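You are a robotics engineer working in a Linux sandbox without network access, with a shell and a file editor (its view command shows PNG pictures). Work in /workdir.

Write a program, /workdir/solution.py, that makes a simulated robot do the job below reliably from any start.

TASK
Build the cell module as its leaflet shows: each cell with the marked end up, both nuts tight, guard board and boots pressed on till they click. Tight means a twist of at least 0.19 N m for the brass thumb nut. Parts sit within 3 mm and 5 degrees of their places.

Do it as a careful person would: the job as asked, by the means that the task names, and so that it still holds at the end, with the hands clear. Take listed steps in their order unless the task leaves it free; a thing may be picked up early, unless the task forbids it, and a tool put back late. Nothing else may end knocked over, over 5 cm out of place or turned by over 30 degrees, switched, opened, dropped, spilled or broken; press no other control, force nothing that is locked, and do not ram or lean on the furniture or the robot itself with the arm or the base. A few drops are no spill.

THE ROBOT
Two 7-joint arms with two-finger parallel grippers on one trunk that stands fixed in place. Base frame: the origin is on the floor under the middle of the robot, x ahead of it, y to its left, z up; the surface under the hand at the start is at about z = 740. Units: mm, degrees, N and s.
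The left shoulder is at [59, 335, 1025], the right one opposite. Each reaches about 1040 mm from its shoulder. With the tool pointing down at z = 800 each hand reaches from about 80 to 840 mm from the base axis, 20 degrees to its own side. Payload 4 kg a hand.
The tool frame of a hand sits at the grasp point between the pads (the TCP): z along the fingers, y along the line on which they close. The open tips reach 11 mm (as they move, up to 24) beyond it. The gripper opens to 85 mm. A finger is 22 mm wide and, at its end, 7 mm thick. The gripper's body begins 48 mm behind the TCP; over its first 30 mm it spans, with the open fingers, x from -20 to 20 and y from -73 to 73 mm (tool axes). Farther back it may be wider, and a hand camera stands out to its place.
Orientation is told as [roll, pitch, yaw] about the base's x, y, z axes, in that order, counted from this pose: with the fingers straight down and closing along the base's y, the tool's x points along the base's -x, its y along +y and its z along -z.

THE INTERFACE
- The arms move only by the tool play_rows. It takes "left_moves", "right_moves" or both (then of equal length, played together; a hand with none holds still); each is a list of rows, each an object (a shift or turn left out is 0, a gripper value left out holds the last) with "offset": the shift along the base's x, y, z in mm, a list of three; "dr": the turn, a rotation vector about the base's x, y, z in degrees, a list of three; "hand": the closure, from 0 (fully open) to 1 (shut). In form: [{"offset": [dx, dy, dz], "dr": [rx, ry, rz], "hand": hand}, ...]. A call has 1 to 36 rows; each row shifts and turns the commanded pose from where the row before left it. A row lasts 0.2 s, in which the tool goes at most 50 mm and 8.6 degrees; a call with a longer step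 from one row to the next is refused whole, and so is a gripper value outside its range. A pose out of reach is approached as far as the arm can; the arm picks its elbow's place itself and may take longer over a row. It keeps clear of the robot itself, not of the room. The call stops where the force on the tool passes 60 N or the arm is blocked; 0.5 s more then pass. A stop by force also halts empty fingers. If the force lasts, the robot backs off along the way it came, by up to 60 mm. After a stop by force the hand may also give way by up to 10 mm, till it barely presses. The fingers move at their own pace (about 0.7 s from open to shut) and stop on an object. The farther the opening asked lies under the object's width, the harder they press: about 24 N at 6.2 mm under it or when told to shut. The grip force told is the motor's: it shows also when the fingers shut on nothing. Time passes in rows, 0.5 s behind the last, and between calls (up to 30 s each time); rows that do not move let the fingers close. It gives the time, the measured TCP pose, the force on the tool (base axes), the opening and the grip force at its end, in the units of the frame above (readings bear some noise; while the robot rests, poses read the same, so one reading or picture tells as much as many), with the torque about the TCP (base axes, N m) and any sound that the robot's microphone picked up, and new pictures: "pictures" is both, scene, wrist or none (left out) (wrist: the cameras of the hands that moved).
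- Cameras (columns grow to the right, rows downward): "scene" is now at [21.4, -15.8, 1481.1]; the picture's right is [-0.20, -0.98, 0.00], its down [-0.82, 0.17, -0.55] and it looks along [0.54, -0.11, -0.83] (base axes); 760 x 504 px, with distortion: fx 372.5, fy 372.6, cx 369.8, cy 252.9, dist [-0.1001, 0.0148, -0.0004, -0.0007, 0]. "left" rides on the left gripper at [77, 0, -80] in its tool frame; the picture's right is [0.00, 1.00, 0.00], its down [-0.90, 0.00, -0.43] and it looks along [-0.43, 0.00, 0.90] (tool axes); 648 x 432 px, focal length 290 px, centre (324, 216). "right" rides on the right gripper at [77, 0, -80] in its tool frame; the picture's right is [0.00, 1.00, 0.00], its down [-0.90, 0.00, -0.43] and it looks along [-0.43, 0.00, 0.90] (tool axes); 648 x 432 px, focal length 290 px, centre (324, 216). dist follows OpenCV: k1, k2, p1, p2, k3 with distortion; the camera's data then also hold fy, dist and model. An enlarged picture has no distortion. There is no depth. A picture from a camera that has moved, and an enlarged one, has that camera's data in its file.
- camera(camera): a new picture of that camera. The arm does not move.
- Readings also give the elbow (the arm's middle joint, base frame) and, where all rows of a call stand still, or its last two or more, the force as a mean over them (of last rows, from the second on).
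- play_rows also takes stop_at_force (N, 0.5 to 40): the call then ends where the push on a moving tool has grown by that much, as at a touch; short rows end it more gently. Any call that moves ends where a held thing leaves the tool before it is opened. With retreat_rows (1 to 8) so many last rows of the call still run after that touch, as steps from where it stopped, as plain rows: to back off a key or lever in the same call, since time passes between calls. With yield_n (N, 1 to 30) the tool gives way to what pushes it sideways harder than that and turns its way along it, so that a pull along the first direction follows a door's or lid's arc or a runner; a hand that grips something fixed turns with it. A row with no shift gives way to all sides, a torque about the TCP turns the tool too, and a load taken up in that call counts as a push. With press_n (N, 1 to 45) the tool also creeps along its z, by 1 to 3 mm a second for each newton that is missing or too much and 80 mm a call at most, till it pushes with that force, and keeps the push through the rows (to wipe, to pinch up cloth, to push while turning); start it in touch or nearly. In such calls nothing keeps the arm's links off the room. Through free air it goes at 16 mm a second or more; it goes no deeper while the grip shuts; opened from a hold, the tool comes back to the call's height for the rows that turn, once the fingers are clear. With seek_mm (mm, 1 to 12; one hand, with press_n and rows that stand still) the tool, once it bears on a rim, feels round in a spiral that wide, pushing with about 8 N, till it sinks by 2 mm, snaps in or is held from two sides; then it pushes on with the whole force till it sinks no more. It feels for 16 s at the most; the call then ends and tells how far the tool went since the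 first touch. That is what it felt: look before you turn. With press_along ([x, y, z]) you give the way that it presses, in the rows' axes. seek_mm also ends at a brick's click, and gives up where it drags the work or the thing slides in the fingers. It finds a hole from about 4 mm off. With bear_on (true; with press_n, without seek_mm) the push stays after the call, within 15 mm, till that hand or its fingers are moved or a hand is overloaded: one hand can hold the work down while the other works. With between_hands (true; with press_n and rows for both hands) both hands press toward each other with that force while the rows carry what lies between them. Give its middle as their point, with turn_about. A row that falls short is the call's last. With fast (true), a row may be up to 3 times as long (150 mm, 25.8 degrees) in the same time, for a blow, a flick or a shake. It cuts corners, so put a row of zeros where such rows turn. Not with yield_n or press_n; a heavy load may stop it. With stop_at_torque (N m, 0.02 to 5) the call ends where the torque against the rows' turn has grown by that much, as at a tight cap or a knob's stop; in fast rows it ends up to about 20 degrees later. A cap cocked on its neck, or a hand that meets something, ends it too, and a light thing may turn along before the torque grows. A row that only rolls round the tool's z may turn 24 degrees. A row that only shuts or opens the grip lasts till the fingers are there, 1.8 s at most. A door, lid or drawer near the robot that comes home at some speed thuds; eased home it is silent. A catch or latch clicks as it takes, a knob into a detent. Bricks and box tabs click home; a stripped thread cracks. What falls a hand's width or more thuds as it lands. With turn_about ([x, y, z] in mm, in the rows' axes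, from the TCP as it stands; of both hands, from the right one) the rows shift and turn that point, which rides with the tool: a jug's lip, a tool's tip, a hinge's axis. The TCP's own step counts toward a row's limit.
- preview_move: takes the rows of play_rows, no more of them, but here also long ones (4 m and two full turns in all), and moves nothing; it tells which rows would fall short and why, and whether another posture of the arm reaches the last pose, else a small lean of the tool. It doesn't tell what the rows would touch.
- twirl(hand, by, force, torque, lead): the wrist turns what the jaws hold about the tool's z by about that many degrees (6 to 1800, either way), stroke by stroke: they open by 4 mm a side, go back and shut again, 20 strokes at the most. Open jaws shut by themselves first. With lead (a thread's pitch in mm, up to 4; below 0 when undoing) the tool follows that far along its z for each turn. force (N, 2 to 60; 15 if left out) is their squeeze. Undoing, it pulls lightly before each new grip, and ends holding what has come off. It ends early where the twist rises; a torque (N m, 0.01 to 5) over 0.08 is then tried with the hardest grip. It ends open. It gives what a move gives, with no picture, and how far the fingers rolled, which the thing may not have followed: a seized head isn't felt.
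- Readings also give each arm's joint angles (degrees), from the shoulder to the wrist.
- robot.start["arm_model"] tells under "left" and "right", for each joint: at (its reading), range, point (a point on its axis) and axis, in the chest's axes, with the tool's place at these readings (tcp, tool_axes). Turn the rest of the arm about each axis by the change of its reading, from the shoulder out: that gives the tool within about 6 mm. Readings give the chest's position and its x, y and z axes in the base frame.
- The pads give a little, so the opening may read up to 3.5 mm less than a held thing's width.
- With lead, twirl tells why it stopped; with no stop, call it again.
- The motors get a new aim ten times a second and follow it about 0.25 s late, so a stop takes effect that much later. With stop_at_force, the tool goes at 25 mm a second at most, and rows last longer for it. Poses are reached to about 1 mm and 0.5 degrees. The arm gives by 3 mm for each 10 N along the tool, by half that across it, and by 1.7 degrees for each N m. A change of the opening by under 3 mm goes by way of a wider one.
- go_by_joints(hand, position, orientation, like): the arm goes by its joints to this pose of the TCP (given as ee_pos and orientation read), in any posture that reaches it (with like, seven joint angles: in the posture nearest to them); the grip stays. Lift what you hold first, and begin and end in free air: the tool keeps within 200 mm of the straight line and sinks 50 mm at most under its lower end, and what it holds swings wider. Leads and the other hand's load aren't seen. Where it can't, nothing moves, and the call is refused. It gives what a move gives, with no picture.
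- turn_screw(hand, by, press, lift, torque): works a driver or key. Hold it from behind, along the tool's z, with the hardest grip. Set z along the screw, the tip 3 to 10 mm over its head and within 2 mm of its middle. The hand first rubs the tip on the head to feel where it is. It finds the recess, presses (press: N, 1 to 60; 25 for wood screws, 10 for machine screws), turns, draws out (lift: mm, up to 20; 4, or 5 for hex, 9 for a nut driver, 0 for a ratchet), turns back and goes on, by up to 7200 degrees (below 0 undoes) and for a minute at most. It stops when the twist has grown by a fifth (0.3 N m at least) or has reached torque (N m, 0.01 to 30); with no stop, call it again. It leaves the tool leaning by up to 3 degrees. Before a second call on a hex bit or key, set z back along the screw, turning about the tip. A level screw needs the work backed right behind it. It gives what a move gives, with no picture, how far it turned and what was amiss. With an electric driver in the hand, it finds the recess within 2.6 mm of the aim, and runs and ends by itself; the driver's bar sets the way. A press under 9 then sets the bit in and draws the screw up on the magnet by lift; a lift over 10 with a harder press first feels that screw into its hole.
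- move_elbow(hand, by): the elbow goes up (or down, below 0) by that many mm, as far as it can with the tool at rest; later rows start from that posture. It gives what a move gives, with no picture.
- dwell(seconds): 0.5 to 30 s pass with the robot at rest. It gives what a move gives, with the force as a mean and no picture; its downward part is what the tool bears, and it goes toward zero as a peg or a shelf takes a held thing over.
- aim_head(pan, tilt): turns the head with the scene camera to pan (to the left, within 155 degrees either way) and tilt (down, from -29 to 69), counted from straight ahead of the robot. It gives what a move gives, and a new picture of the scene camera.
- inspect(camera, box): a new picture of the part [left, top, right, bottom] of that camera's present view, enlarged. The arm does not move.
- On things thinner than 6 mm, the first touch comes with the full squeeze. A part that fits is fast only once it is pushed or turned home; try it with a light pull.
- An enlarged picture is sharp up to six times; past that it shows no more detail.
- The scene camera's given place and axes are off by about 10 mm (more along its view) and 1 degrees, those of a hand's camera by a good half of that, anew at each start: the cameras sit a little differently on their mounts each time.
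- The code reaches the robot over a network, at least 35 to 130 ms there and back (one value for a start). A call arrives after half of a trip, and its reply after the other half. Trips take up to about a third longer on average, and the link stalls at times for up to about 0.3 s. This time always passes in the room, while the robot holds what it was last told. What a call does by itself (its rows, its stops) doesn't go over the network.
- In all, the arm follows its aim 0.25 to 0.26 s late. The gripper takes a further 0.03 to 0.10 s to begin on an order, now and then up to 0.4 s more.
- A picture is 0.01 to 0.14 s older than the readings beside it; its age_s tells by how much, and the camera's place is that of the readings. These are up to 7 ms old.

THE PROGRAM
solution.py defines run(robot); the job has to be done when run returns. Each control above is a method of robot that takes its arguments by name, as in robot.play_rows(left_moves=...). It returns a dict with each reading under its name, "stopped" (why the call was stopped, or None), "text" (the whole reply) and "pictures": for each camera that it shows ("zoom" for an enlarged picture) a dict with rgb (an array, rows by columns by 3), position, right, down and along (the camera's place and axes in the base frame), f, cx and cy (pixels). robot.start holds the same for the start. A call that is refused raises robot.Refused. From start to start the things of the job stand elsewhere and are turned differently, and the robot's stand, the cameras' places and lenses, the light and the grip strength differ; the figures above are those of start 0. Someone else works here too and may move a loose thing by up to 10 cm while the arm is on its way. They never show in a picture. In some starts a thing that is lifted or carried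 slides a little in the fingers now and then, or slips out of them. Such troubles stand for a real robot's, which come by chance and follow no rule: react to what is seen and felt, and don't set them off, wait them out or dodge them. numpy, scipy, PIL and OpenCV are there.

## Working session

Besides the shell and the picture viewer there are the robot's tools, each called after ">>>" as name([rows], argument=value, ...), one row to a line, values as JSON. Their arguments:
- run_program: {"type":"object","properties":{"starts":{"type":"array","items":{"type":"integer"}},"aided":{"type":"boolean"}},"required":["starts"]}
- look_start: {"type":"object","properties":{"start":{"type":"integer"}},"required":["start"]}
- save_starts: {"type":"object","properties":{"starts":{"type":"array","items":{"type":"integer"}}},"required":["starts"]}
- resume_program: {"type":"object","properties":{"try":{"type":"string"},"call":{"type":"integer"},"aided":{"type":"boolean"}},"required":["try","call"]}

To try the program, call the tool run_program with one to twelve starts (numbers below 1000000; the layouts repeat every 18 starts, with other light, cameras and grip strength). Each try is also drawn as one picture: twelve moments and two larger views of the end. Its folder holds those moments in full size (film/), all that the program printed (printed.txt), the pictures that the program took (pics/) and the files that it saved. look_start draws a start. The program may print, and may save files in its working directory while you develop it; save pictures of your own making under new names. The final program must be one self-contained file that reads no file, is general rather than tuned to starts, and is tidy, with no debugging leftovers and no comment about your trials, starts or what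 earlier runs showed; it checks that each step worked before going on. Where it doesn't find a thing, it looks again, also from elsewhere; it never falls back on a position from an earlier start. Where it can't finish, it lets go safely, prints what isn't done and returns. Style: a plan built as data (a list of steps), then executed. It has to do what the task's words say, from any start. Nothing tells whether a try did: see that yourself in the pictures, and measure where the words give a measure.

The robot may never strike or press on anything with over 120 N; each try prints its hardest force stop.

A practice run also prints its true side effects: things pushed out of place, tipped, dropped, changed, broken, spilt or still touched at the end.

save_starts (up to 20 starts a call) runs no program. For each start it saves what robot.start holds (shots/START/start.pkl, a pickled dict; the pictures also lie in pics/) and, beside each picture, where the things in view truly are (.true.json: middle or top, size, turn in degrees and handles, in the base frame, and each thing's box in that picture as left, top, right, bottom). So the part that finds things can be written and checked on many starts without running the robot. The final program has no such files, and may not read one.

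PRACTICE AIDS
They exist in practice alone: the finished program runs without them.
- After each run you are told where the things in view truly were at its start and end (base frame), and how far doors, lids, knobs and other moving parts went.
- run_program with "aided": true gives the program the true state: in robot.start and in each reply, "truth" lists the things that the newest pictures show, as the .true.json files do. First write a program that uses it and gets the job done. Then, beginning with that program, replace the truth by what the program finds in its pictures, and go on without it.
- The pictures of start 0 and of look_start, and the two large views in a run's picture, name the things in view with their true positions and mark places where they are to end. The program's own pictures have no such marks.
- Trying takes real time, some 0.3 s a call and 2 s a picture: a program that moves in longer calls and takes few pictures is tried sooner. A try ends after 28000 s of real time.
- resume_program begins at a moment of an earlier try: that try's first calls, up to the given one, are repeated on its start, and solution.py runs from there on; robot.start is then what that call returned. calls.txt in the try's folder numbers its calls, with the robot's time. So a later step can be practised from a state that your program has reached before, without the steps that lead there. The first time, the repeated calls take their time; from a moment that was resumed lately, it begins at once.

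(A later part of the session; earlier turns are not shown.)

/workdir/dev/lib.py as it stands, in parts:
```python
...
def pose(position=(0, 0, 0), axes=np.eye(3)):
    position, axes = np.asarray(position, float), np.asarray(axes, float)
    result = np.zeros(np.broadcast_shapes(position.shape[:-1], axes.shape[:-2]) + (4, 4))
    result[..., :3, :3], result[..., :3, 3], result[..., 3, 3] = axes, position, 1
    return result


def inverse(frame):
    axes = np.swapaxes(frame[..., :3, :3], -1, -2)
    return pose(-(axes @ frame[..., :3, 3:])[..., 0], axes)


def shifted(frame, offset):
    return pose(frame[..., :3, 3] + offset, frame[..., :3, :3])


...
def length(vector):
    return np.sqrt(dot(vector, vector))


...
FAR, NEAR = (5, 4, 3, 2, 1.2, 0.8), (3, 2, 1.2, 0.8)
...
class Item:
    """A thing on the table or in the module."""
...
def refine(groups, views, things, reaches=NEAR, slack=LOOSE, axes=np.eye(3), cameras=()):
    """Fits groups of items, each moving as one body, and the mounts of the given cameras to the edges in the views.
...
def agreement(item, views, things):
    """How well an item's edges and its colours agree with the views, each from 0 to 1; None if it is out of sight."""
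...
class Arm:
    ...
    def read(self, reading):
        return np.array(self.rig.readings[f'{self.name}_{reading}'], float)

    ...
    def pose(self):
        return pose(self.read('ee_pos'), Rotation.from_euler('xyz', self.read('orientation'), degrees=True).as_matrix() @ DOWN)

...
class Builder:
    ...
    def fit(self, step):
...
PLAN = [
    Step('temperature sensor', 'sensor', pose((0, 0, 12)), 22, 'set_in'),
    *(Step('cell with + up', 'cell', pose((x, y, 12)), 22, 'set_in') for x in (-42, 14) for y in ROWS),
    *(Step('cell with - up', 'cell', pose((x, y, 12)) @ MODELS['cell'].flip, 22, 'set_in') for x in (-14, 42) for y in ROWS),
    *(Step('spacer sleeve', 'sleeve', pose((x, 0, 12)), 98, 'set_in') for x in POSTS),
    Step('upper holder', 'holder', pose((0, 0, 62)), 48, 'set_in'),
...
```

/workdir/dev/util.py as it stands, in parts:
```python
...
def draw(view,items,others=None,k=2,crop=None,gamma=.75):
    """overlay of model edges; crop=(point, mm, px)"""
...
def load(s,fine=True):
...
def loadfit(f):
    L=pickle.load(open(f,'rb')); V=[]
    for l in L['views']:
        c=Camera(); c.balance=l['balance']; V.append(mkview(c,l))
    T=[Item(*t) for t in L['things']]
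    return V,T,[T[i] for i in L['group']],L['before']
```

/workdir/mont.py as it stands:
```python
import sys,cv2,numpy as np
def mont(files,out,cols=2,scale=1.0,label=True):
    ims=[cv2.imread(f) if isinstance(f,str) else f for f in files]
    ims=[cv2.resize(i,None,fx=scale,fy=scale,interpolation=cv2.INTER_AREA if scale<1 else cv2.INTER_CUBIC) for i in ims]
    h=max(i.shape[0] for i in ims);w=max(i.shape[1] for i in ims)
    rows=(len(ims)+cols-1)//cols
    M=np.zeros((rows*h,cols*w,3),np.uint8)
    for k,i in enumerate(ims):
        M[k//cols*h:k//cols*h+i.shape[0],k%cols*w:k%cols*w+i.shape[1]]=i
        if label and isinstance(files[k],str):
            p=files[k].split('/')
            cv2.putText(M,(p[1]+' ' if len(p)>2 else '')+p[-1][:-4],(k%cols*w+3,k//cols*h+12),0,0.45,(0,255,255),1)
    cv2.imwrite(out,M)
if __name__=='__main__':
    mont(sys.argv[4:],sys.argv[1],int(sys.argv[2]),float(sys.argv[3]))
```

```bash
cd /workdir && ./lg 019_start2 17 | grep -v ' [lr] [0-9]* \[[^]]*\] F \[[^]]*\] w85'; ls runs/019_start2/*.jpg
```

```text
STEP 17 guard board
  #433 t1138 r 34 [261.6 -77. -90.2] F [0.2 0.3 -0.4] w40.1 
  #434 t1139 r 3 [-2.5 2.7 -1.6] F [-0.2 0. -0.] w40.1 
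  fit1 pick board at [635.9 -81.9 758.5] moved [-0.09 -0.24 0.] [0. -0. 0.41] agree [0.66 0.84]
  #436 t1140 r 3 [2.6 -0.4 -27.3] F [0.2 0.2 -0.5] w40.1 
  #437 t1142 r 6 [2.3 -3.3 -28.8] {stop_at_force: 6} F [0.1 -0.2 0.7] w40.1 
  #438 t1142 r 1 [-0.3 0.8 1.3] {stop_at_force: 6} F [-0.5 -0.1 0.3] w40.1 
  #439 t1143 r 1 [0.6 0.7 -0.3] {stop_at_force: 6} F [-0.1 0. -0.1] w40.1 
  #440 t1144 r 1 [0.8 -0.3 1.2] {stop_at_force: 6} F [-0.4 -0.1 -1.3] w40.1 
  #441 t1145 r 3 [0. 0. 0.] F [-0.1 0.3 0.6] w31.1 
  #442 t1147 r 5 [0. 0. 25.] F [-0.2 0.1 -0.4] w31.1 L[87. 272.2 19.5][0.3 -1.5 14.2] 
  #443 t1151 r 15 [-248.2 149.1 115.1] F [-0.2 -0.3 0.4] w31.1 L[0.2 -1.4 144.2][-0.1 0.2 -0.] 
  fit2 measure board at [385.9 67.5 897.7] moved [0.49 0.18 1.08] [0.83 0.24 -0.08] agree [0.64 0.84]
  fit3 measure base at [391.1 67.2 798.9] moved [-0.22 -0.03 -0.] [0. -0. -0.08] agree [0.47 0.49]
  #446 t1153 r 4 [1.7 -0. -27.2] F [0.1 -0. -0.] w31.1 L[0.5 -0. 118.4][-0.1 -0.2 -0.] 
  #447 t1154 r 3 [0.5 0.4 -5.4] F [0.1 -0. -0.5] w31.1 L[0.5 -0.2 114.][-0. -0.2 -0.] 
  #448 t1156 r 4 [0. 0. 0.] {press_n: 8} F [0.5 0.6 1.6] w30.8 L[-0.2 1. 104.1][0.3 -0.5 -0.] {heard: snap}
  #449 t1157 r 4 [0. 0. 0.] {press_n: 8} F [-0. -0.8 7.8] w30.8 L[-0.3 1. 104.1][0.4 -0.5 -0.] 
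  #450 t1158 r 4 [0. 0. 0.] {press_n: 8} F [0.4 -0.9 8.] w30.8 L[-0.3 0.9 104.1][0.3 -0.5 -0.] 
  #451 t1160 r 4 [0. 0. 0.] {press_n: 12} F [-1. -1.5 11.4] w30.8 L[-0.5 0.7 104.][0.3 -0.5 -0.] 
  #452 t1161 r 4 [-0.1 -0.3 -0.] {press_n: 16} F [-0.9 -1.3 15.5] w30.8 L[-0.5 0.5 104.][0.4 -0.4 -0.] 
  #453 t1162 r 4 [0. 0. 0.] {press_n: 20} F [-2.8 -2.6 19.2] w30.8 L[-0.7 0.2 103.8][0.5 -0.2 -0.] 
  #454 t1164 r 4 [-0.4 -0.5 -0.] {press_n: 26} F [-3.5 -3. 24.1] w30.8 L[-1.1 0.1 102.8][0.8 -0.2 0.] 
  #455 t1165 r 4 [-0.5 -0.6 -0.] {press_n: 32} F [-4.7 -3.8 30.8] w30.8 L[-1.3 -0.4 102.6][0.9 -0.2 0.] 
  #456 t1166 r 4 [-0.7 -0.7 -0.] {press_n: 38} F [-4.5 -3.7 37.2] w30.8 L[-1.2 -0.9 102.4][1. -0.3 0.] 
  #457 t1168 r 4 [-0.6 -0.7 -0.] {press_n: 4} F [2.9 5.2 6.5] w30.8 L[-1.2 -0.8 102.5][1. -0.1 0.] 
  #459 t1169 r 1 [0.6 1. 1.3] F [2.6 4.8 1.7] w30.8 
  #460 t1170 r 3 [0. 0. 0.] F [0. -0.1 0.1] w35.0 
  #461 t1172 r 6 [-2.8 -0. 59.9] F [-0.3 0. 0.3] w35.0 
  fit4 check base at [391. 67.5 798.8] moved [-0.14 0.36 -0.01] [-0. -0.01 0.09] agree [0.49 0.59]
STATE 18 call 462 real 1028s cpu 3s
STEP 18 red boot
  #463 t1178 r 20 [18.1 -571.3 146.3] F [0.1 -0.7 0.2] w35.0 
  #464 t1180 r 3 [-3. -3.2 1.3] F [0.2 -0.5 -0.2] w35.0 
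  #465 t1187 l 30 [227.7 -634.5 -253.] F [0. -0.4 -0.5] w28.3 
  fit5 pick red boot at [625.9 -136.2 756.6] moved [-0.29 -0.56 -0.] [0. 0. 0.] agree [0.53 0.95]
  #467 t1189 l 3 [1.1 -1.3 -26.9] F [-0.2 0.3 -0.5] w28.3 
  #468 t1190 l 6 [-0.5 -1.3 -29.4] {stop_at_force: 6} F [0. 0.1 -1.2] w28.3 
  #469 t1191 l 1 [-0.2 0.1 1.3] {stop_at_force: 6} F [-0.5 -0.2 0.9] w28.3 
  #470 t1193 l 3 [0. 0. 0.] F [0.1 0. 0.1] w17.3 
  #471 t1194 l 5 [0. 0. 25.] F [-0.1 0.2 0.3] w17.3 L[143.4 276.5 16.5][-1.8 1.8 -159.6] 
  #472 t1203 l 36 [-289.4 101.1 53.7] F [1.8 0.4 1.1] w17.3 L[100.4 -26.2 85.8][0.4 -0. 0.3] 
  #473 t1204 l 3 [0. 0. -23.5] F [-0.2 -0.4 -1.] w17.3 L[100.7 -27.3 61.1][0. 0. -0.1] 
  fit6 measure red boot at [340.2 -23.6 811.8] moved [0.39 0.19 -0.44] [-0.1 0.21 -0.02] agree [0.52 0.87]
  fit7 measure base at [391.8 67.9 798.8] moved [0.83 0.33 -0.01] [0. -0. 0.5] agree [0.66 0.86]
  #476 t1206 l 4 [3.4 -0.9 -20.6] F [0.1 -0.2 -0.3] w17.3 L[100.7 -25.8 40.7][-0.2 0.1 -0.1] 
  #477 t1207 l 3 [-0.1 -0.4 -5.7] F [0. -0.1 0.1] w17.3 L[100.4 -25.8 35.2][0.4 -0.2 0.4] 
  #478 t1208 l 4 [0. 0. 0.] {press_n: 8} F [0.3 -0.2 -0.3] w17.3 L[100.7 -26.5 21.9][0.4 -0.2 0.4] 
  #479 t1210 l 4 [0. 0. 0.] {press_n: 8} F [0.4 0.5 4.4] w17.3 L[100.9 -25.2 16.][0.5 -0.4 0.4] {heard: snap}
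  #480 t1211 l 4 [0. 0. 0.] {press_n: 8} F [0.5 0.6 7.1] w17.3 L[101. -25.2 15.9][0.5 -0.4 0.4] 
  #481 t1212 l 4 [0. 0. 0.] {press_n: 12} F [0.7 1.2 10.9] w17.3 L[101.2 -24.8 15.5][0.5 -0.4 0.5] 
  #482 t1214 l 4 [0.2 0.2 0.] {press_n: 16} F [-0.5 1.5 15.1] w17.3 L[101.5 -24.8 13.9][0.5 -0.4 0.5] 
  #483 t1215 l 4 [0. 0. 0.] {press_n: 20} F [-1.6 1.5 16.6] w17.3 L[101.8 -24.9 10.1][0.7 -0.2 0.5] 
  #484 t1216 l 4 [-0.2 0.3 -0.] {press_n: 26} F [-2.6 1.8 24.2] w17.3 L[101.9 -25.2 8.4][0.6 -0.1 0.4] 
  #485 t1218 l 4 [-0.3 0.4 -0.] {press_n: 32} F [-3.5 3.5 31.8] w17.3 L[102. -25. 8.2][0.6 0. 0.4] 
  #486 t1219 l 4 [-0.4 0.7 -0.] {press_n: 38} F [-2.7 3.4 37.2] w17.3 L[102.1 -25. 8.1][0.5 -0.2 0.4] 
  #487 t1221 l 4 [-0.2 0.7 -0.] {press_n: 4} F [1.2 -2.8 5.6] w17.3 L[101.6 -26. 8.8][0.1 -0.5 0.4] 
  #489 t1222 l 1 [0.2 -0.6 1.1] F [1.7 -2.3 0.2] w17.3 
  #490 t1223 l 3 [0. 0. 0.] F [0.3 -0.5 0.2] w23.2 
  #491 t1225 l 6 [-2.8 -0. 59.9] F [-0.2 -0.3 0.3] w23.2 
  fit8 check base at [391.7 67.7 798.8] moved [-0.04 -0.15 0.] [-0. -0. -0.31] agree [0.6 0.88]
STATE 19 call 492 real 1079s cpu 7s
STEP 19 black boot
  #493 t1231 l 21 [59.6 533.9 244.9] F [0.2 0.4 0.4] w23.2 
  #494 t1233 l 3 [-4.3 0. -0.8] F [-0.1 -0.3 0.1] w23.2 
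  #495 t1239 r 28 [231.2 297.9 -254.7] F [0.1 0.2 -0.7] w28.0 
  fit9 pick black boot at [630. -206.1 756.3] moved [-0.21 0.52 0.] [0. -0. 0.] agree [0.51 0.91]
  #497 t1241 r 3 [-0.9 1. -26.6] F [0.3 -0.1 -0.6] w28.0 
  #498 t1242 r 6 [-1.2 -0.2 -25.9] {stop_at_force: 6} F [-0.9 0.5 -0.7] w28.0 
  #499 t1243 r 1 [2.8 -0.2 -2.1] {stop_at_force: 6} F [0.1 0.5 -0.8] w28.0 
  #500 t1245 r 3 [0. 0. 0.] F [-0.1 -0. 0.6] w17.7 
  #501 t1246 r 5 [0. 0. 25.] F [-0.1 -0.1 0.6] w17.7 L[212.9 295.1 17.3][-2.8 1.3 -163.5] 
  #502 t1254 r 33 [-242.7 385.7 31.4] F [0. -0.1 -0.4] w17.7 L[-101.6 -28.2 60.][0. 0. -0.2] 
  fit10 measure black boot at [387. 171. 810.7] moved [-0.47 -2.1 -2.7] [-0.37 -0.02 -0.02] agree [0.65 0.96]
  fit11 measure base at [390. 67. 798.8] moved [-1.71 -0.7 -0.01] [-0. -0. -0.71] agree [0.58 0.65]
  #505 t1256 r 4 [3.1 0.2 -17.2] F [0.2 -0. -0.3] w17.7 L[-101.9 -25.8 39.1][0.1 0.1 -0.] 
  #506 t1257 r 3 [-0.3 -0.8 -4.2] F [0.1 -0.1 0.1] w17.7 L[-100.9 -26.7 36.][-0. 0.1 -0.] 
  #507 t1258 r 4 [0. 0. 0.] {press_n: 8} F [-0.1 -0.1 1.] w17.7 L[-100.5 -26.5 24.4][-0. 0.1 -0.] 
  #508 t1260 r 4 [0. 0. 0.] {press_n: 8} F [-1.2 -1.7 6.5] w17.7 L[-101.2 -26.4 23.2][-0. -0. -0.] 
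  #509 t1261 r 4 [-0.2 -0.3 -0.] {press_n: 8} F [-0.6 -2.5 2.4] w17.7 L[-99.7 -26.2 13.1][-0.1 0. -0.] 
  #510 t1262 r 4 [-0.1 -0.5 -0.] {press_n: 12} F [-2.2 -4.4 10.3] w17.7 L[-99.8 -26. 12.1][0.1 -0. -0.1] {heard: snap}
  #511 t1264 r 4 [-0.3 -0.9 -0.] {press_n: 16} F [-2.8 -5.1 14.7] w17.7 L[-100.3 -26.1 10.7][0.2 -0.2 -0.1] 
  #512 t1265 r 4 [-0.4 -1. -0.] {press_n: 20} F [-1.9 -3.2 16.3] w17.7 L[-100.8 -26.1 8.][0.4 -0.3 -0.2] 
  #513 t1266 r 4 [-0.2 -0.6 -0.] {press_n: 26} F [-3.6 -4.8 24.8] w17.7 L[-101. -26.1 7.][0.6 -0.5 -0.2] 
  #514 t1268 r 4 [-0.5 -1. -0.] {press_n: 32} F [-5.4 -6.2 31.2] w17.7 L[-101.1 -26.1 6.9][0.8 -0.7 -0.2] 
  #515 t1269 r 4 [-0.8 -1.2 -0.] {press_n: 38} F [-5.1 -5.6 37.1] w17.7 L[-101.2 -26. 6.8][1. -0.8 -0.2] 
  #516 t1270 r 4 [-0.7 -1.1 -0.] {press_n: 4} F [4. 6.2 7.8] w17.7 L[-100.6 -26.3 7.5][1.2 -0.5 -0.] 
  #518 t1271 r 1 [0.8 1.2 1.6] F [3.2 7.7 2.] w17.7 {heard: snap}
  #519 t1274 r 3 [0. 0. 0.] F [0.1 -0.1 0.3] w23.7 {heard: pop}
  #520 t1276 r 6 [-2.8 0. 59.9] F [-0.3 0.1 0.3] w23.7 
  #521 t1277 r 3 [1.9 4.5 4.5] F [0. 0.1 0.2] w23.7 
  fit12 check base at [390.3 67.3 798.8] moved [0.3 0.32 -0.] [-0. -0. 0.38] agree [0.54 0.66]
  #523 t1283 r 24 [13.1 -681.5 242.] F [-0.1 -0.4 0.3] w23.7 
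  fit13 run base at [391.8 67.7 798.9] moved [1.45 0.39 0.07] [-0.03 -0.06 0.39] agree [0.67 0.93]
base [0. 0. 0.] [-0. -0. -0.]
  fit14 run holder at [390. 67.7 819.6] moved [0.59 -0.13 -0.49] [-0.02 0.14 0.19] agree [0.75 0.91]
holder [0.27 -0.84 61.48] [-0.04 0.2 -0.08]
  fit15 run plate at [395.9 94.3 827.1] moved [-0.23 -0.08 0.22] [0.17 1.3 0.6] agree [0.74 0.89]
plate [-27.07 -0.87 82.21] [-0.14 1.38 -0.17]
  fit16 run plate at [382.6 39.6 826.4] moved [0.43 -0.44 0.15] [0.46 1.34 0.61] agree [0.76 0.8]
plate [29.18 -1.1 82.15] [0.14 1.48 0.08]
  fit17 run cover at [389.4 68. 834.3] moved [0.68 0.3 -0.74] [-0.17 -0.33 0.22] agree [0.77 0.96]
cover [-0.12 -0.63 73.23] [-0.07 -0.29 -0.04]
  fit18 run nut at [406.2 137.8 850.6] moved [-0.27 0.87 -0.72] [-0.6 -1.01 -10.64] agree [0.74 0.93]
nut [-71.92 0.17 99.23] [-0.93 -1.09 -10.68]
  fit19 run nut at [372.6 -2.2 849.2] moved [1.01 0.13 -0.55] [0.61 -1.31 -18.14] agree [0.73 0.98]
nut [71.93 0.2 99.36] [-0.12 -1.25 -18.17]
  fit20 run board at [388.5 68. 856.1] moved [0.58 0.98 2.57] [-0.14 -0.48 0.33] agree [0.68 0.77]
board [-0.08 -0.51 103.54] [-0.01 -0.42 -0.14]
  fit21 run red boot at [344.7 -24.8 766.4] moved [1.84 -0.29 0.12] [-3.43 -4.49 15.96] agree [0.63 0.97]
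red boot [101.51 -24.76 15.08] [-0.83 -5.07 15.93]
  fit22 run black boot at [390.6 172. 770.1] moved [-0.64 0.66 1.5] [1.34 5.01 15.4] agree [0.62 0.94]
black boot [-100.76 -27.86 16.59] [0.09 5.46 14.49]
runs/019_start2/fit001.jpg
runs/019_start2/fit002.jpg
runs/019_start2/fit003.jpg
runs/019_start2/fit004.jpg
runs/019_start2/fit005.jpg
runs/019_start2/fit006.jpg
runs/019_start2/fit007.jpg
runs/019_start2/fit008.jpg
runs/019_start2/fit009.jpg
runs/019_start2/fit010.jpg
runs/019_start2/fit011.jpg
runs/019_start2/fit012.jpg
runs/019_start2/fit013.jpg
runs/019_start2/fit014.jpg
runs/019_start2/fit015.jpg
runs/019_start2/fit016.jpg
runs/019_start2/fit017.jpg
runs/019_start2/fit018.jpg
runs/019_start2/fit019.jpg
runs/019_start2/fit020.jpg
runs/019_start2/fit021.jpg
runs/019_start2/fit022.jpg
runs/019_start2/on457.jpg
runs/019_start2/on487.jpg
runs/019_start2/on516.jpg
```

```bash
cd /workdir/dev && cat > b2.py <<'E'
from util import *
V,T,G,_=loadfit('../runs/019_start2/fit022.pkl')
ims=[]
for k in ('red boot','black boot','board'):
    t=[t for t in T if t.kind==k][0]
    sc=sorted(V,key=lambda v:-(agreement(t,[v],T) or (0,))[0])[:4]
    ims+=[draw(v,[t],T,crop=(t.centre,70,400),gamma=.6) for v in sc]
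mont(ims,'/tmp/a.png',4,1)
E
python b2.py; cd ..; python mont.py /tmp/b.png 3 .8 runs/019_start2/{fit002,fit006,fit010,fit011,on487,on516}.jpg
```

```text
(no output)
```

View /tmp/a.png

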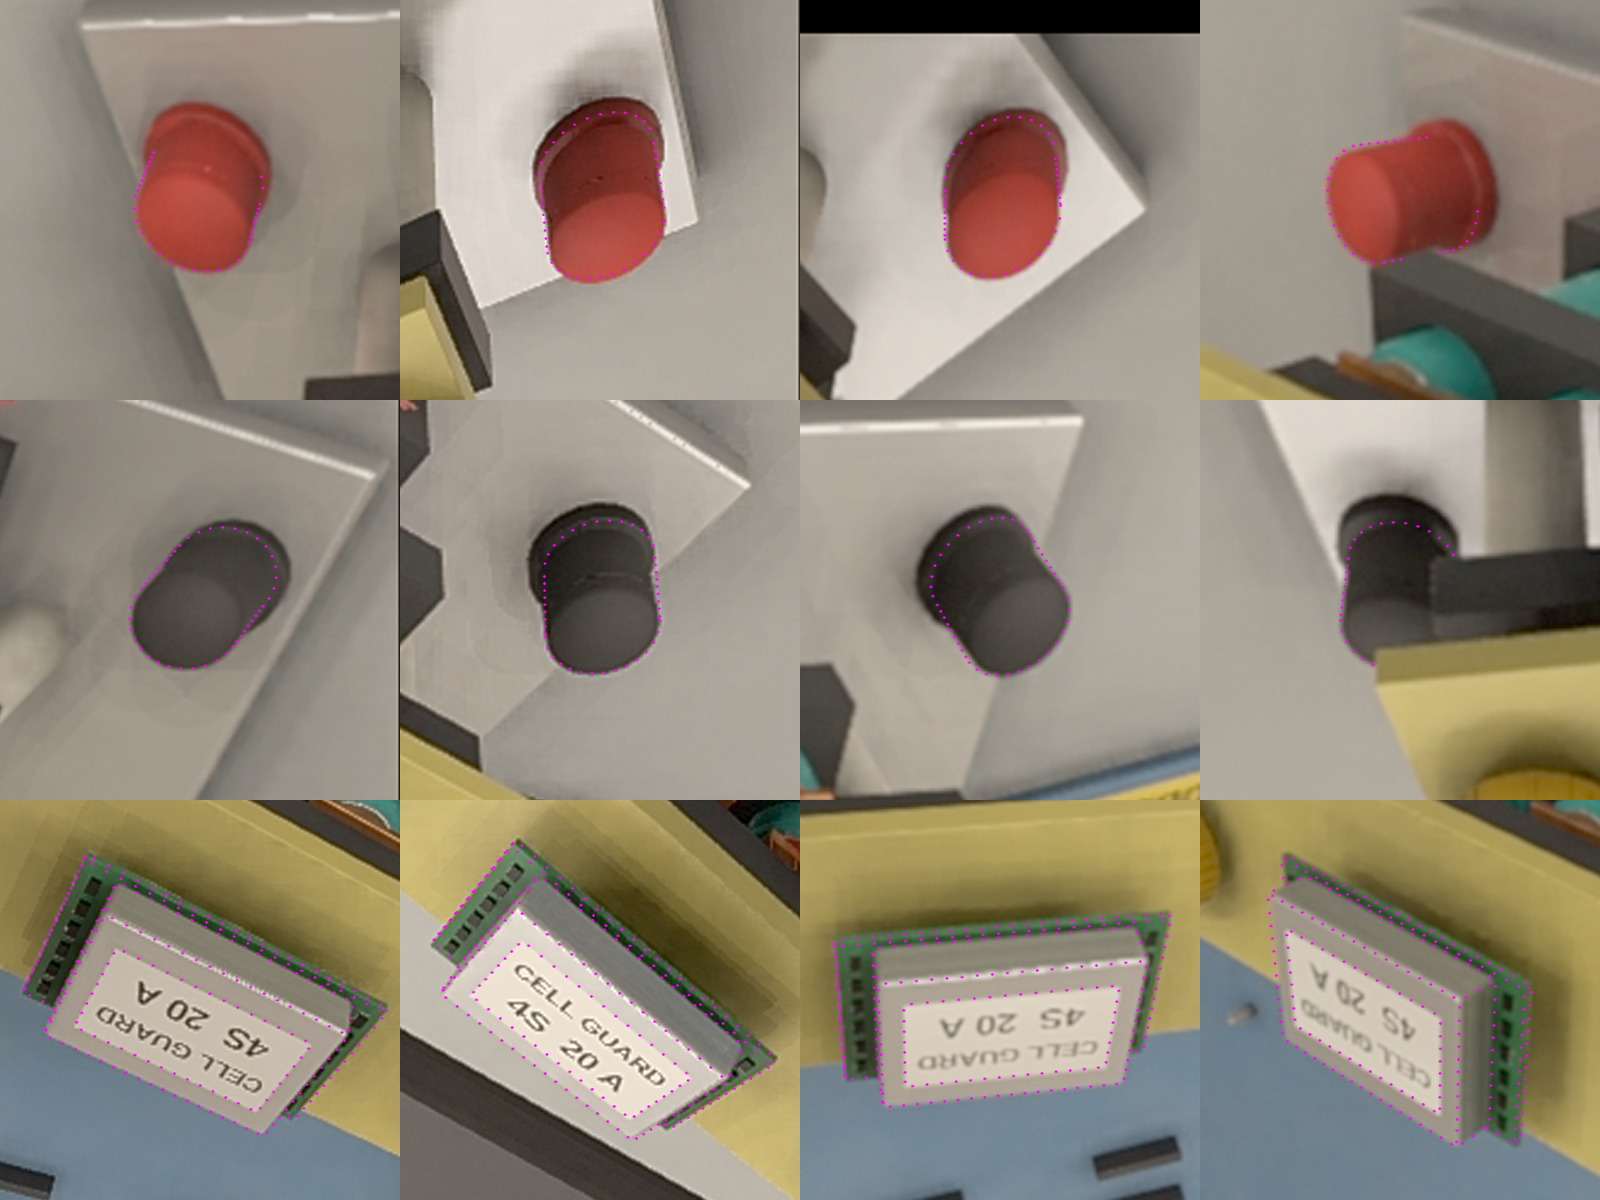

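View /tmp/b.png

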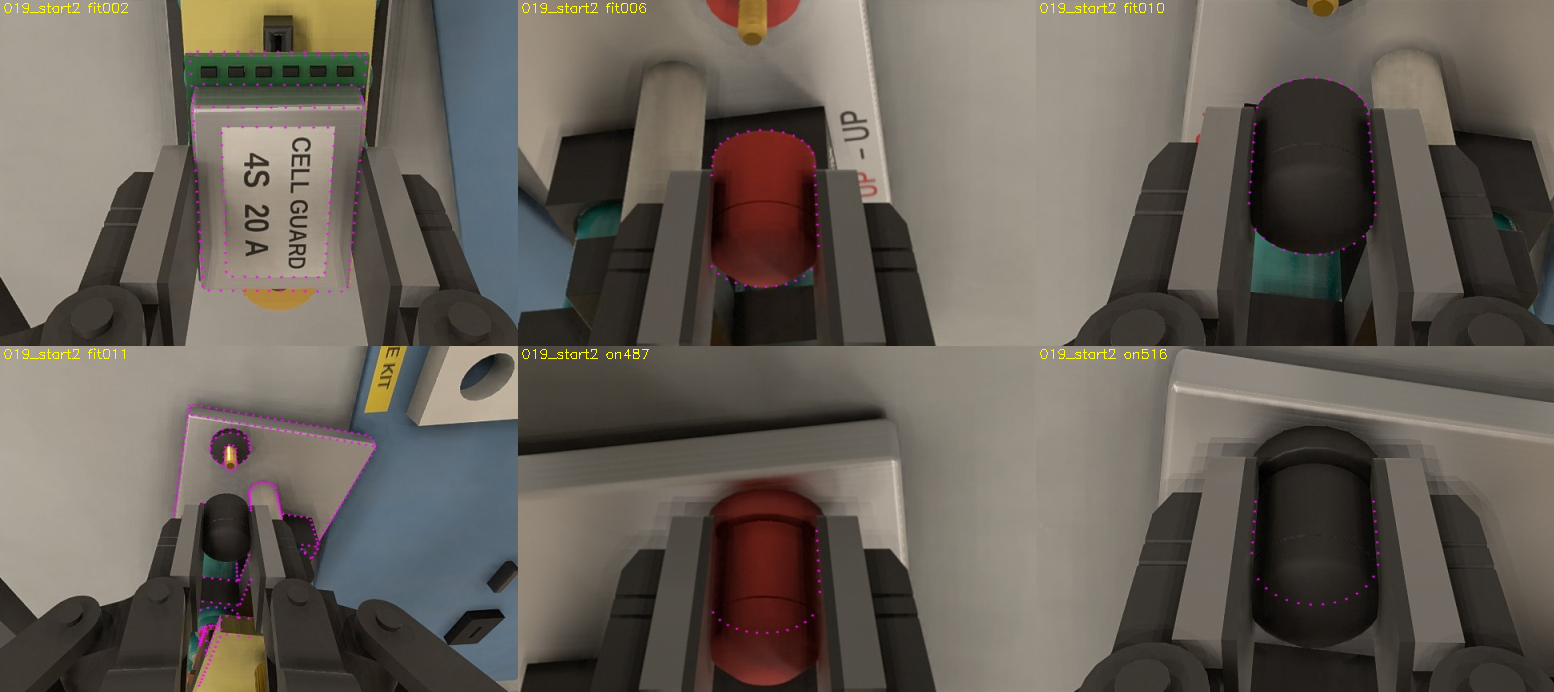

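```bash
cd /workdir
grep -h -o 'heard: [^}]*' runs/*/out.txt | sort | uniq -c; grep -B8 -A1 'left the tool' runs/018_start8/out.txt | cut -c1-200; grep -h 'measure' runs/018*/out.txt | grep -v 'measure base' | sed 's/.*measure //; s/ at [^]]*]//' | sort | awk '{printf "%s | ", $0} NR%2==0{print ""}'
cat > dev/b3.py <<'E'
from util import *
import re
for r in ('018_start2','018_start6'):
  for n in re.findall(r'fit(\d+) check',open(f'../runs/{r}/out.txt').read()):
    V,T,G,_=loadfit(f'../runs/{r}/fit{int(n):03d}.pkl')
    st=PLAN[len(G)-1]
    it=min((t for t in T if t.kind==st.kind and t not in G),key=lambda t:length(t.centre-G[0].centre))
    out=[]
    for dz in (0,-4):
        it.pose=G[0].pose@shifted(st.seat,dz*Z); p=it.pose
        refine([[it]],V,T,NEAR,(.1,.1,3,.1,.1,.1),G[0].pose[:3,:3])
        out+=[(inverse(G[0].pose)@it.pose-st.seat)[:3,3].round(1),np.array(agreement(it,V,T))]
    print(st.kind,*out,np.array(agreement(G[0],V,T)))
E
cd dev; python b3.py
```

```text
      1 heard: pop
      4 heard: snap
STATE 8 call 216 real 403s cpu 95s
STEP 8 cell with - up
  #217 t462 l 24 [206.1 295.2 -12.6] F [-0.3 -0.1 -0.7] w30.7 
  fit33 pick cell at [719.4 200.3 780.5] moved [0.29 -0.02 0.] [-0. -0. -0.] agree [0.65 0.97]
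  #219 t463 l 3 [1. -0.3 -27.] F [0.1 -0.1 -0.6] w30.7 
  #220 t465 l 6 [-0.2 -0.9 -27.5] {stop_at_force: 6} F [0.6 -0.1 0.9] w30.7 
  #221 t466 l 3 [0. 0. 0.] F [0. -0.1 0.2] w20.8 
  #222 t468 l 5 [0. 0. 25.] F [-0. 0.2 -0.8] w20.8 L[254. 270.4 89.2][-1.3 0.1 -142.2] 
  #223 t470 l 27 [-206.5 -253.3 31.4] F [1. -0.8 0.3] w11.8 L[243.9 252.4 188.9][-1.2 -0.1 -134.6] STOP stopped in row 7 (left hand): the held thing left the tool; the commanded pose is now the measur
Traceback (most recent call last):
cell moved [-0.04 0.06 -0.25] [-0.65 -0.01 -0.01] agree [0.71 0.96] | cell moved [-0.06 0.09 -0.21] [-0.55 -0.05 -0.08] agree [0.68 0.96] | 
cell moved [-0.12 0.1 0.24] [-0.29 -0.23 -0.02] agree [0.66 0.93] | cell moved [-0.13 0.01 -0.36] [-0.72 1.19 -0.] agree [0.71 0.94] | 
cell moved [-0.15 -0.12 0.58] [0.36 0.37 -0.01] agree [0.71 0.93] | cell moved [-0.17 0.61 -0.33] [-0.28 0.02 0.04] agree [0.69 0.96] | 
cell moved [-0.17 0.98 -1.2] [-0.16 -0.64 0.03] agree [0.68 0.95] | cell moved [-0.18 0.74 -0.68] [-0.89 -0.24 -0.02] agree [0.72 0.94] | 
cell moved [-0.2 0.03 0.15] [0.57 -0.47 0.02] agree [0.73 0.92] | cell moved [-0.22 -0.32 0.05] [-0.47 0.42 -0.07] agree [0.71 0.89] | 
cell moved [-0.29 0.03 0.4] [0.41 -0.66 0.06] agree [0.7 0.64] | cell moved [-0.3 -0.02 -1.03] [-1.81 0.06 -0.11] agree [0.72 0.88] | 
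cell moved [-0.3 -0.62 -0.25] [-1.6 0.92 -0.02] agree [0.7 0.93] | cell moved [-0.38 0.33 -0.28] [-0.2 1.47 -0.01] agree [0.66 0.97] | 
cell moved [-0.42 0.58 -0.62] [-0.83 -0.27 0.01] agree [0.69 0.94] | cell moved [-0.5 -0.39 0.11] [-0.2 0.14 -0.03] agree [0.69 0.66] | 
cell moved [-0.56 -0.68 0.31] [-0.99 1.46 -0.03] agree [0.68 0.96] | cell moved [-0.7 -0.48 -0.6] [0. -0.38 -0.02] agree [0.71 0.97] | 
cell moved [-0.76 0.13 0.35] [-0.57 1.53 0.03] agree [0.69 0.91] | cell moved [-0.83 -0.59 -0.01] [-2.11 -0.06 -0.03] agree [0.68 0.92] | 
cell moved [-1.45 -0.05 -0.24] [0.04 2.5 0.] agree [0.69 0.97] | cell moved [0.01 -0.04 -0.29] [-0.69 0.18 -0.04] agree [0.67 0.91] | 
cell moved [0.06 0. 0.04] [-0.19 -0.57 -0.06] agree [0.68 0.94] | cell moved [0.06 0.1 0.34] [0.27 -0.1 -0.01] agree [0.69 0.71] | 
cell moved [0.08 -0.23 0.58] [0.12 -0.48 0.04] agree [0.7 0.93] | cell moved [0.09 0.5 0.09] [-0.42 0.23 -0.03] agree [0.69 0.95] | 
cell moved [0.17 -0.11 -0.24] [-0.57 0.39 -0.02] agree [0.75 0.8] | cell moved [0.23 -0.38 0.22] [-0.61 -0.16 -0.06] agree [0.69 0.96] | 
cell moved [0.33 0.14 -0.2] [-1.19 0.71 -0.02] agree [0.67 0.95] | cell moved [0.38 0.05 0.51] [-0.03 0.5 0.02] agree [0.71 0.96] | 
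cover moved [-0.03 -0.22 -0.72] [0.3 0.17 0.02] agree [0.78 0.79] | cover moved [0.32 0.07 -0.28] [-0.35 -0.4 -0.07] agree [0.78 0.96] | 
holder moved [0.16 -0.28 0.12] [-0.01 0.1 -0.08] agree [0.75 1.] | holder moved [0.28 -0.15 0.14] [-0.07 0.11 -0.01] agree [0.75 1.] | 
nut moved [-0.79 -0.76 -1.41] [-0.71 0.22 -0.03] agree [0.65 0.95] | nut moved [-1.69 -1.9 -0.54] [-0.35 0.05 -0.02] agree [0.65 0.99] | 
plate moved [-0.15 -0.56 -0.78] [-0.85 -0.58 -0.23] agree [0.78 1.] | plate moved [-0.76 1.08 -0.9] [-0.01 0.65 -0.2] agree [0.68 1.] | 
plate moved [0.09 -0.3 -0.67] [-0.32 -0.38 -0.12] agree [0.7 1.] | plate moved [0.2 0.69 -0.38] [0.39 -0.11 0.1] agree [0.78 1.] | 
sensor moved [-0.23 -0.9 -1.22] [-0.42 -0.02 -0.02] agree [0.62 0.94] | sensor moved [-0.23 1. -1.16] [1.69 -0.11 -0.02] agree [0.59 0.86] | 
sensor moved [-0.95 0.87 -0.84] [0.98 0.25 0.02] agree [0.6 0.81] | sensor moved [0.81 -0.28 -1.4] [0.14 0.99 -0.] agree [0.59 0.95] | 
sleeve moved [-0.08 -0.42 0.28] [0.1 0.69 -0.01] agree [0.68 0.74] | sleeve moved [-0.19 0.12 0.05] [-0.1 -0.26 -0.] agree [0.69 0.8] | 
sleeve moved [0. -0.91 -1.47] [0.15 0.06 -0.] agree [0.64 0.73] | sleeve moved [0.14 0.6 -0.65] [0.06 0.36 -0.] agree [0.56 0.69] | 
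sleeve moved [0.17 0.36 0.32] [0.41 0.06 -0.] agree [0.59 0.73] | sleeve moved [0.19 0.09 0.23] [-0.6 0.43 -0.03] agree [0.64 0.72] | 
sensor [ 0.  -0.2 -1. ] [0.41 0.99] [ 0.  -0.2 -1. ] [0.42 0.99] [0.75 0.66]
cell [-0.1 -0.  -1.2] [0.64 0.95] [-0.1 -0.  -1.2] [0.64 0.95] [0.64 0.85]
cell [-0.1  0.1 -1.3] [0.61 0.87] [-0.1  0.1 -1.3] [0.61 0.87] [0.69 0.8 ]
cell [-0.  -0.1 -2.2] [0.47 0.86] [-0.  -0.2 -2.8] [0.52 0.83] [0.59 0.89]
cell [-0.1  0.  -0.2] [0.73 0.96] [-0.1  0.  -0.2] [0.73 0.96] [0.72 0.77]
cell [ 0.  -0.4 -0.8] [0.52 0.79] [ 0.  -0.4 -0.9] [0.51 0.79] [0.53 0.89]
cell [ 0.  -0.   0.2] [0.59 0.93] [ 0.  -0.   0.2] [0.59 0.93] [0.75 0.87]
cell [ 0.  -0.2  0.2] [0.57 0.97] [ 0.  -0.2  0.1] [0.57 0.97] [0.69 0.83]
cell [ 0.   0.1 -1. ] [0.56 0.97] [ 0.   0.1 -1. ] [0.55 0.97] [0.7  0.88]
sleeve [ 0.  -0.1 -0.1] [0.5  0.28] [-0.  -0.1 -0.1] [0.49 0.28] [0.68 0.65]
sleeve [ 0.1  0.1 -0.3] [0.61 0.71] [ 0.1  0.1 -0.4] [0.61 0.72] [0.67 0.81]
holder [-0.2 -0.1 -0.6] [0.68 0.94] [-0.2 -0.1 -0.6] [0.68 0.94] [0.59 0.87]
plate [ 0.1  0.1 -0.7] [0.59 1.  ] [ 0.1  0.1 -0.8] [0.59 1.  ] [0.61 0.76]
plate [ 0.  -0.2 -0.5] [0.5 1. ] [ 0.  -0.2 -0.6] [0.49 1.  ] [0.67 0.92]
cover [-0.3  0.1 -0.7] [0.82 0.79] [-0.3  0.1 -0.7] [0.82 0.79] [0.64 0.62]
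nut [-0.  0. -2.] [0.66 0.99] [-0.   0.  -2.1] [0.66 0.99] [0.62 0.59]
nut [0.1 0.3 0.7] [0.6  0.99] [0.1 0.3 0.7] [0.61 0.99] [0.39 0.86]
sensor [-0.   0.1  0.2] [0.48 0.97] [-0.   0.1 -0. ] [0.48 0.97] [0.79 0.9 ]
cell [ 0.  -0.  -1.2] [0.56 0.92] [ 0.  -0.  -1.3] [0.57 0.92] [0.78 0.66]
cell [-0.   0.  -1.2] [0.65 0.85] [-0.   0.  -1.3] [0.64 0.85] [0.75 0.9 ]
cell [-0.  -0.1 -1.1] [0.61 0.94] [-0.  -0.1 -1.1] [0.6  0.94] [0.79 0.75]
cell [-0.   0.  -1.4] [0.64 0.83] [-0.   0.  -1.5] [0.65 0.83] [0.79 0.95]
cell [-0.  -0.1 -0.5] [0.58 0.97] [-0.  -0.1 -0.6] [0.59 0.97] [0.75 0.87]
cell [-0.  -0.  -0.4] [0.64 0.97] [-0.  -0.  -0.4] [0.63 0.97] [0.76 0.65]
cell [ 0.   0.2 -1.3] [0.69 0.94] [ 0.   0.2 -1.3] [0.69 0.94] [0.77 0.64]
cell [ 0.  -0.2 -1. ] [0.68 0.94] [ 0.  -0.2 -1. ] [0.68 0.94] [0.74 0.86]
sleeve [ 0.   0.1 -1.2] [0.55 0.37] [ 0.   0.1 -1.3] [0.55 0.37] [0.74 0.64]
sleeve [ 0.  -0.   0.1] [0.6  0.95] [ 0.  -0.   0.1] [0.6  0.95] [0.68 0.87]
holder [-0.2  0.  -0.6] [0.7  0.92] [-0.2  0.  -0.6] [0.7  0.92] [0.62 0.82]
plate [ 0.1  0.1 -1.1] [0.57 0.98] [ 0.   0.1 -1.1] [0.57 0.98] [0.66 0.67]
plate [ 0.1 -0.2  0.2] [0.57 0.97] [ 0.1 -0.2  0.1] [0.57 0.97] [0.74 0.83]
cover [0.2 0.3 0.1] [0.74 0.87] [ 0.2  0.3 -0. ] [0.74 0.87] [0.75 0.88]
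```

```bash
cd /workdir/dev && cat > b4.py <<'E'
from util import *
ims=[]
for s in (13,17,5,6):
    S=pickle.load(open(f'../shots/{s}/start.pkl','rb')); p=S['pictures']['scene']
    T=[Item(*t) if not isinstance(t,Item) else t for t in pickle.load(open(f'cache/items{s}.pkl','rb'))]
    m=[t for t in T if t.kind=='mat']
    if not m: continue
    mid=m[0].pose[:3,3]; print(s,mid,[round(t.pose[2,2],1) for t in T if t.kind=='cell'])
    g=np.mgrid[500:-500:-2,900:-900:-2]; P=np.dstack([g[0]+mid[0],g[1]+mid[1],0*g[0]+740]).reshape(-1,3)
    R=np.array([p['right'],p['down'],p['along']]); l=(P-p['position'])@R.T
    u=cv2.projectPoints(l,np.zeros(3),np.zeros(3),np.array([[p['f'],0,p['cx']],[0,p['f'],p['cy']],[0,0,1]]),np.array(p['dist']))[0].reshape(500,900,2).astype(np.float32)
    im=cv2.remap(p['rgb'][:,:,::-1],u,None,cv2.INTER_LINEAR)
    im[::50]=255; im[:,::50]=255; ims.append(im)
mont(ims,'/tmp/a.png',2,.9)
E
python b4.py
```

```text
13 [625.03  11.39 739.89] [np.float64(1.0), np.float64(1.0), np.float64(-1.0), np.float64(-1.0), np.float64(1.0), np.float64(1.0), np.float64(-1.0), np.float64(-1.0)]
17 [724.89 -38.29 740.27] [np.float64(1.0), np.float64(1.0), np.float64(1.0), np.float64(-1.0), np.float64(-1.0), np.float64(-1.0), np.float64(1.0), np.float64(-1.0)]
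5 [674.55 -38.44 739.13] [np.float64(1.0), np.float64(1.0), np.float64(1.0), np.float64(-1.0), np.float64(-1.0), np.float64(-1.0), np.float64(1.0), np.float64(-1.0)]
```

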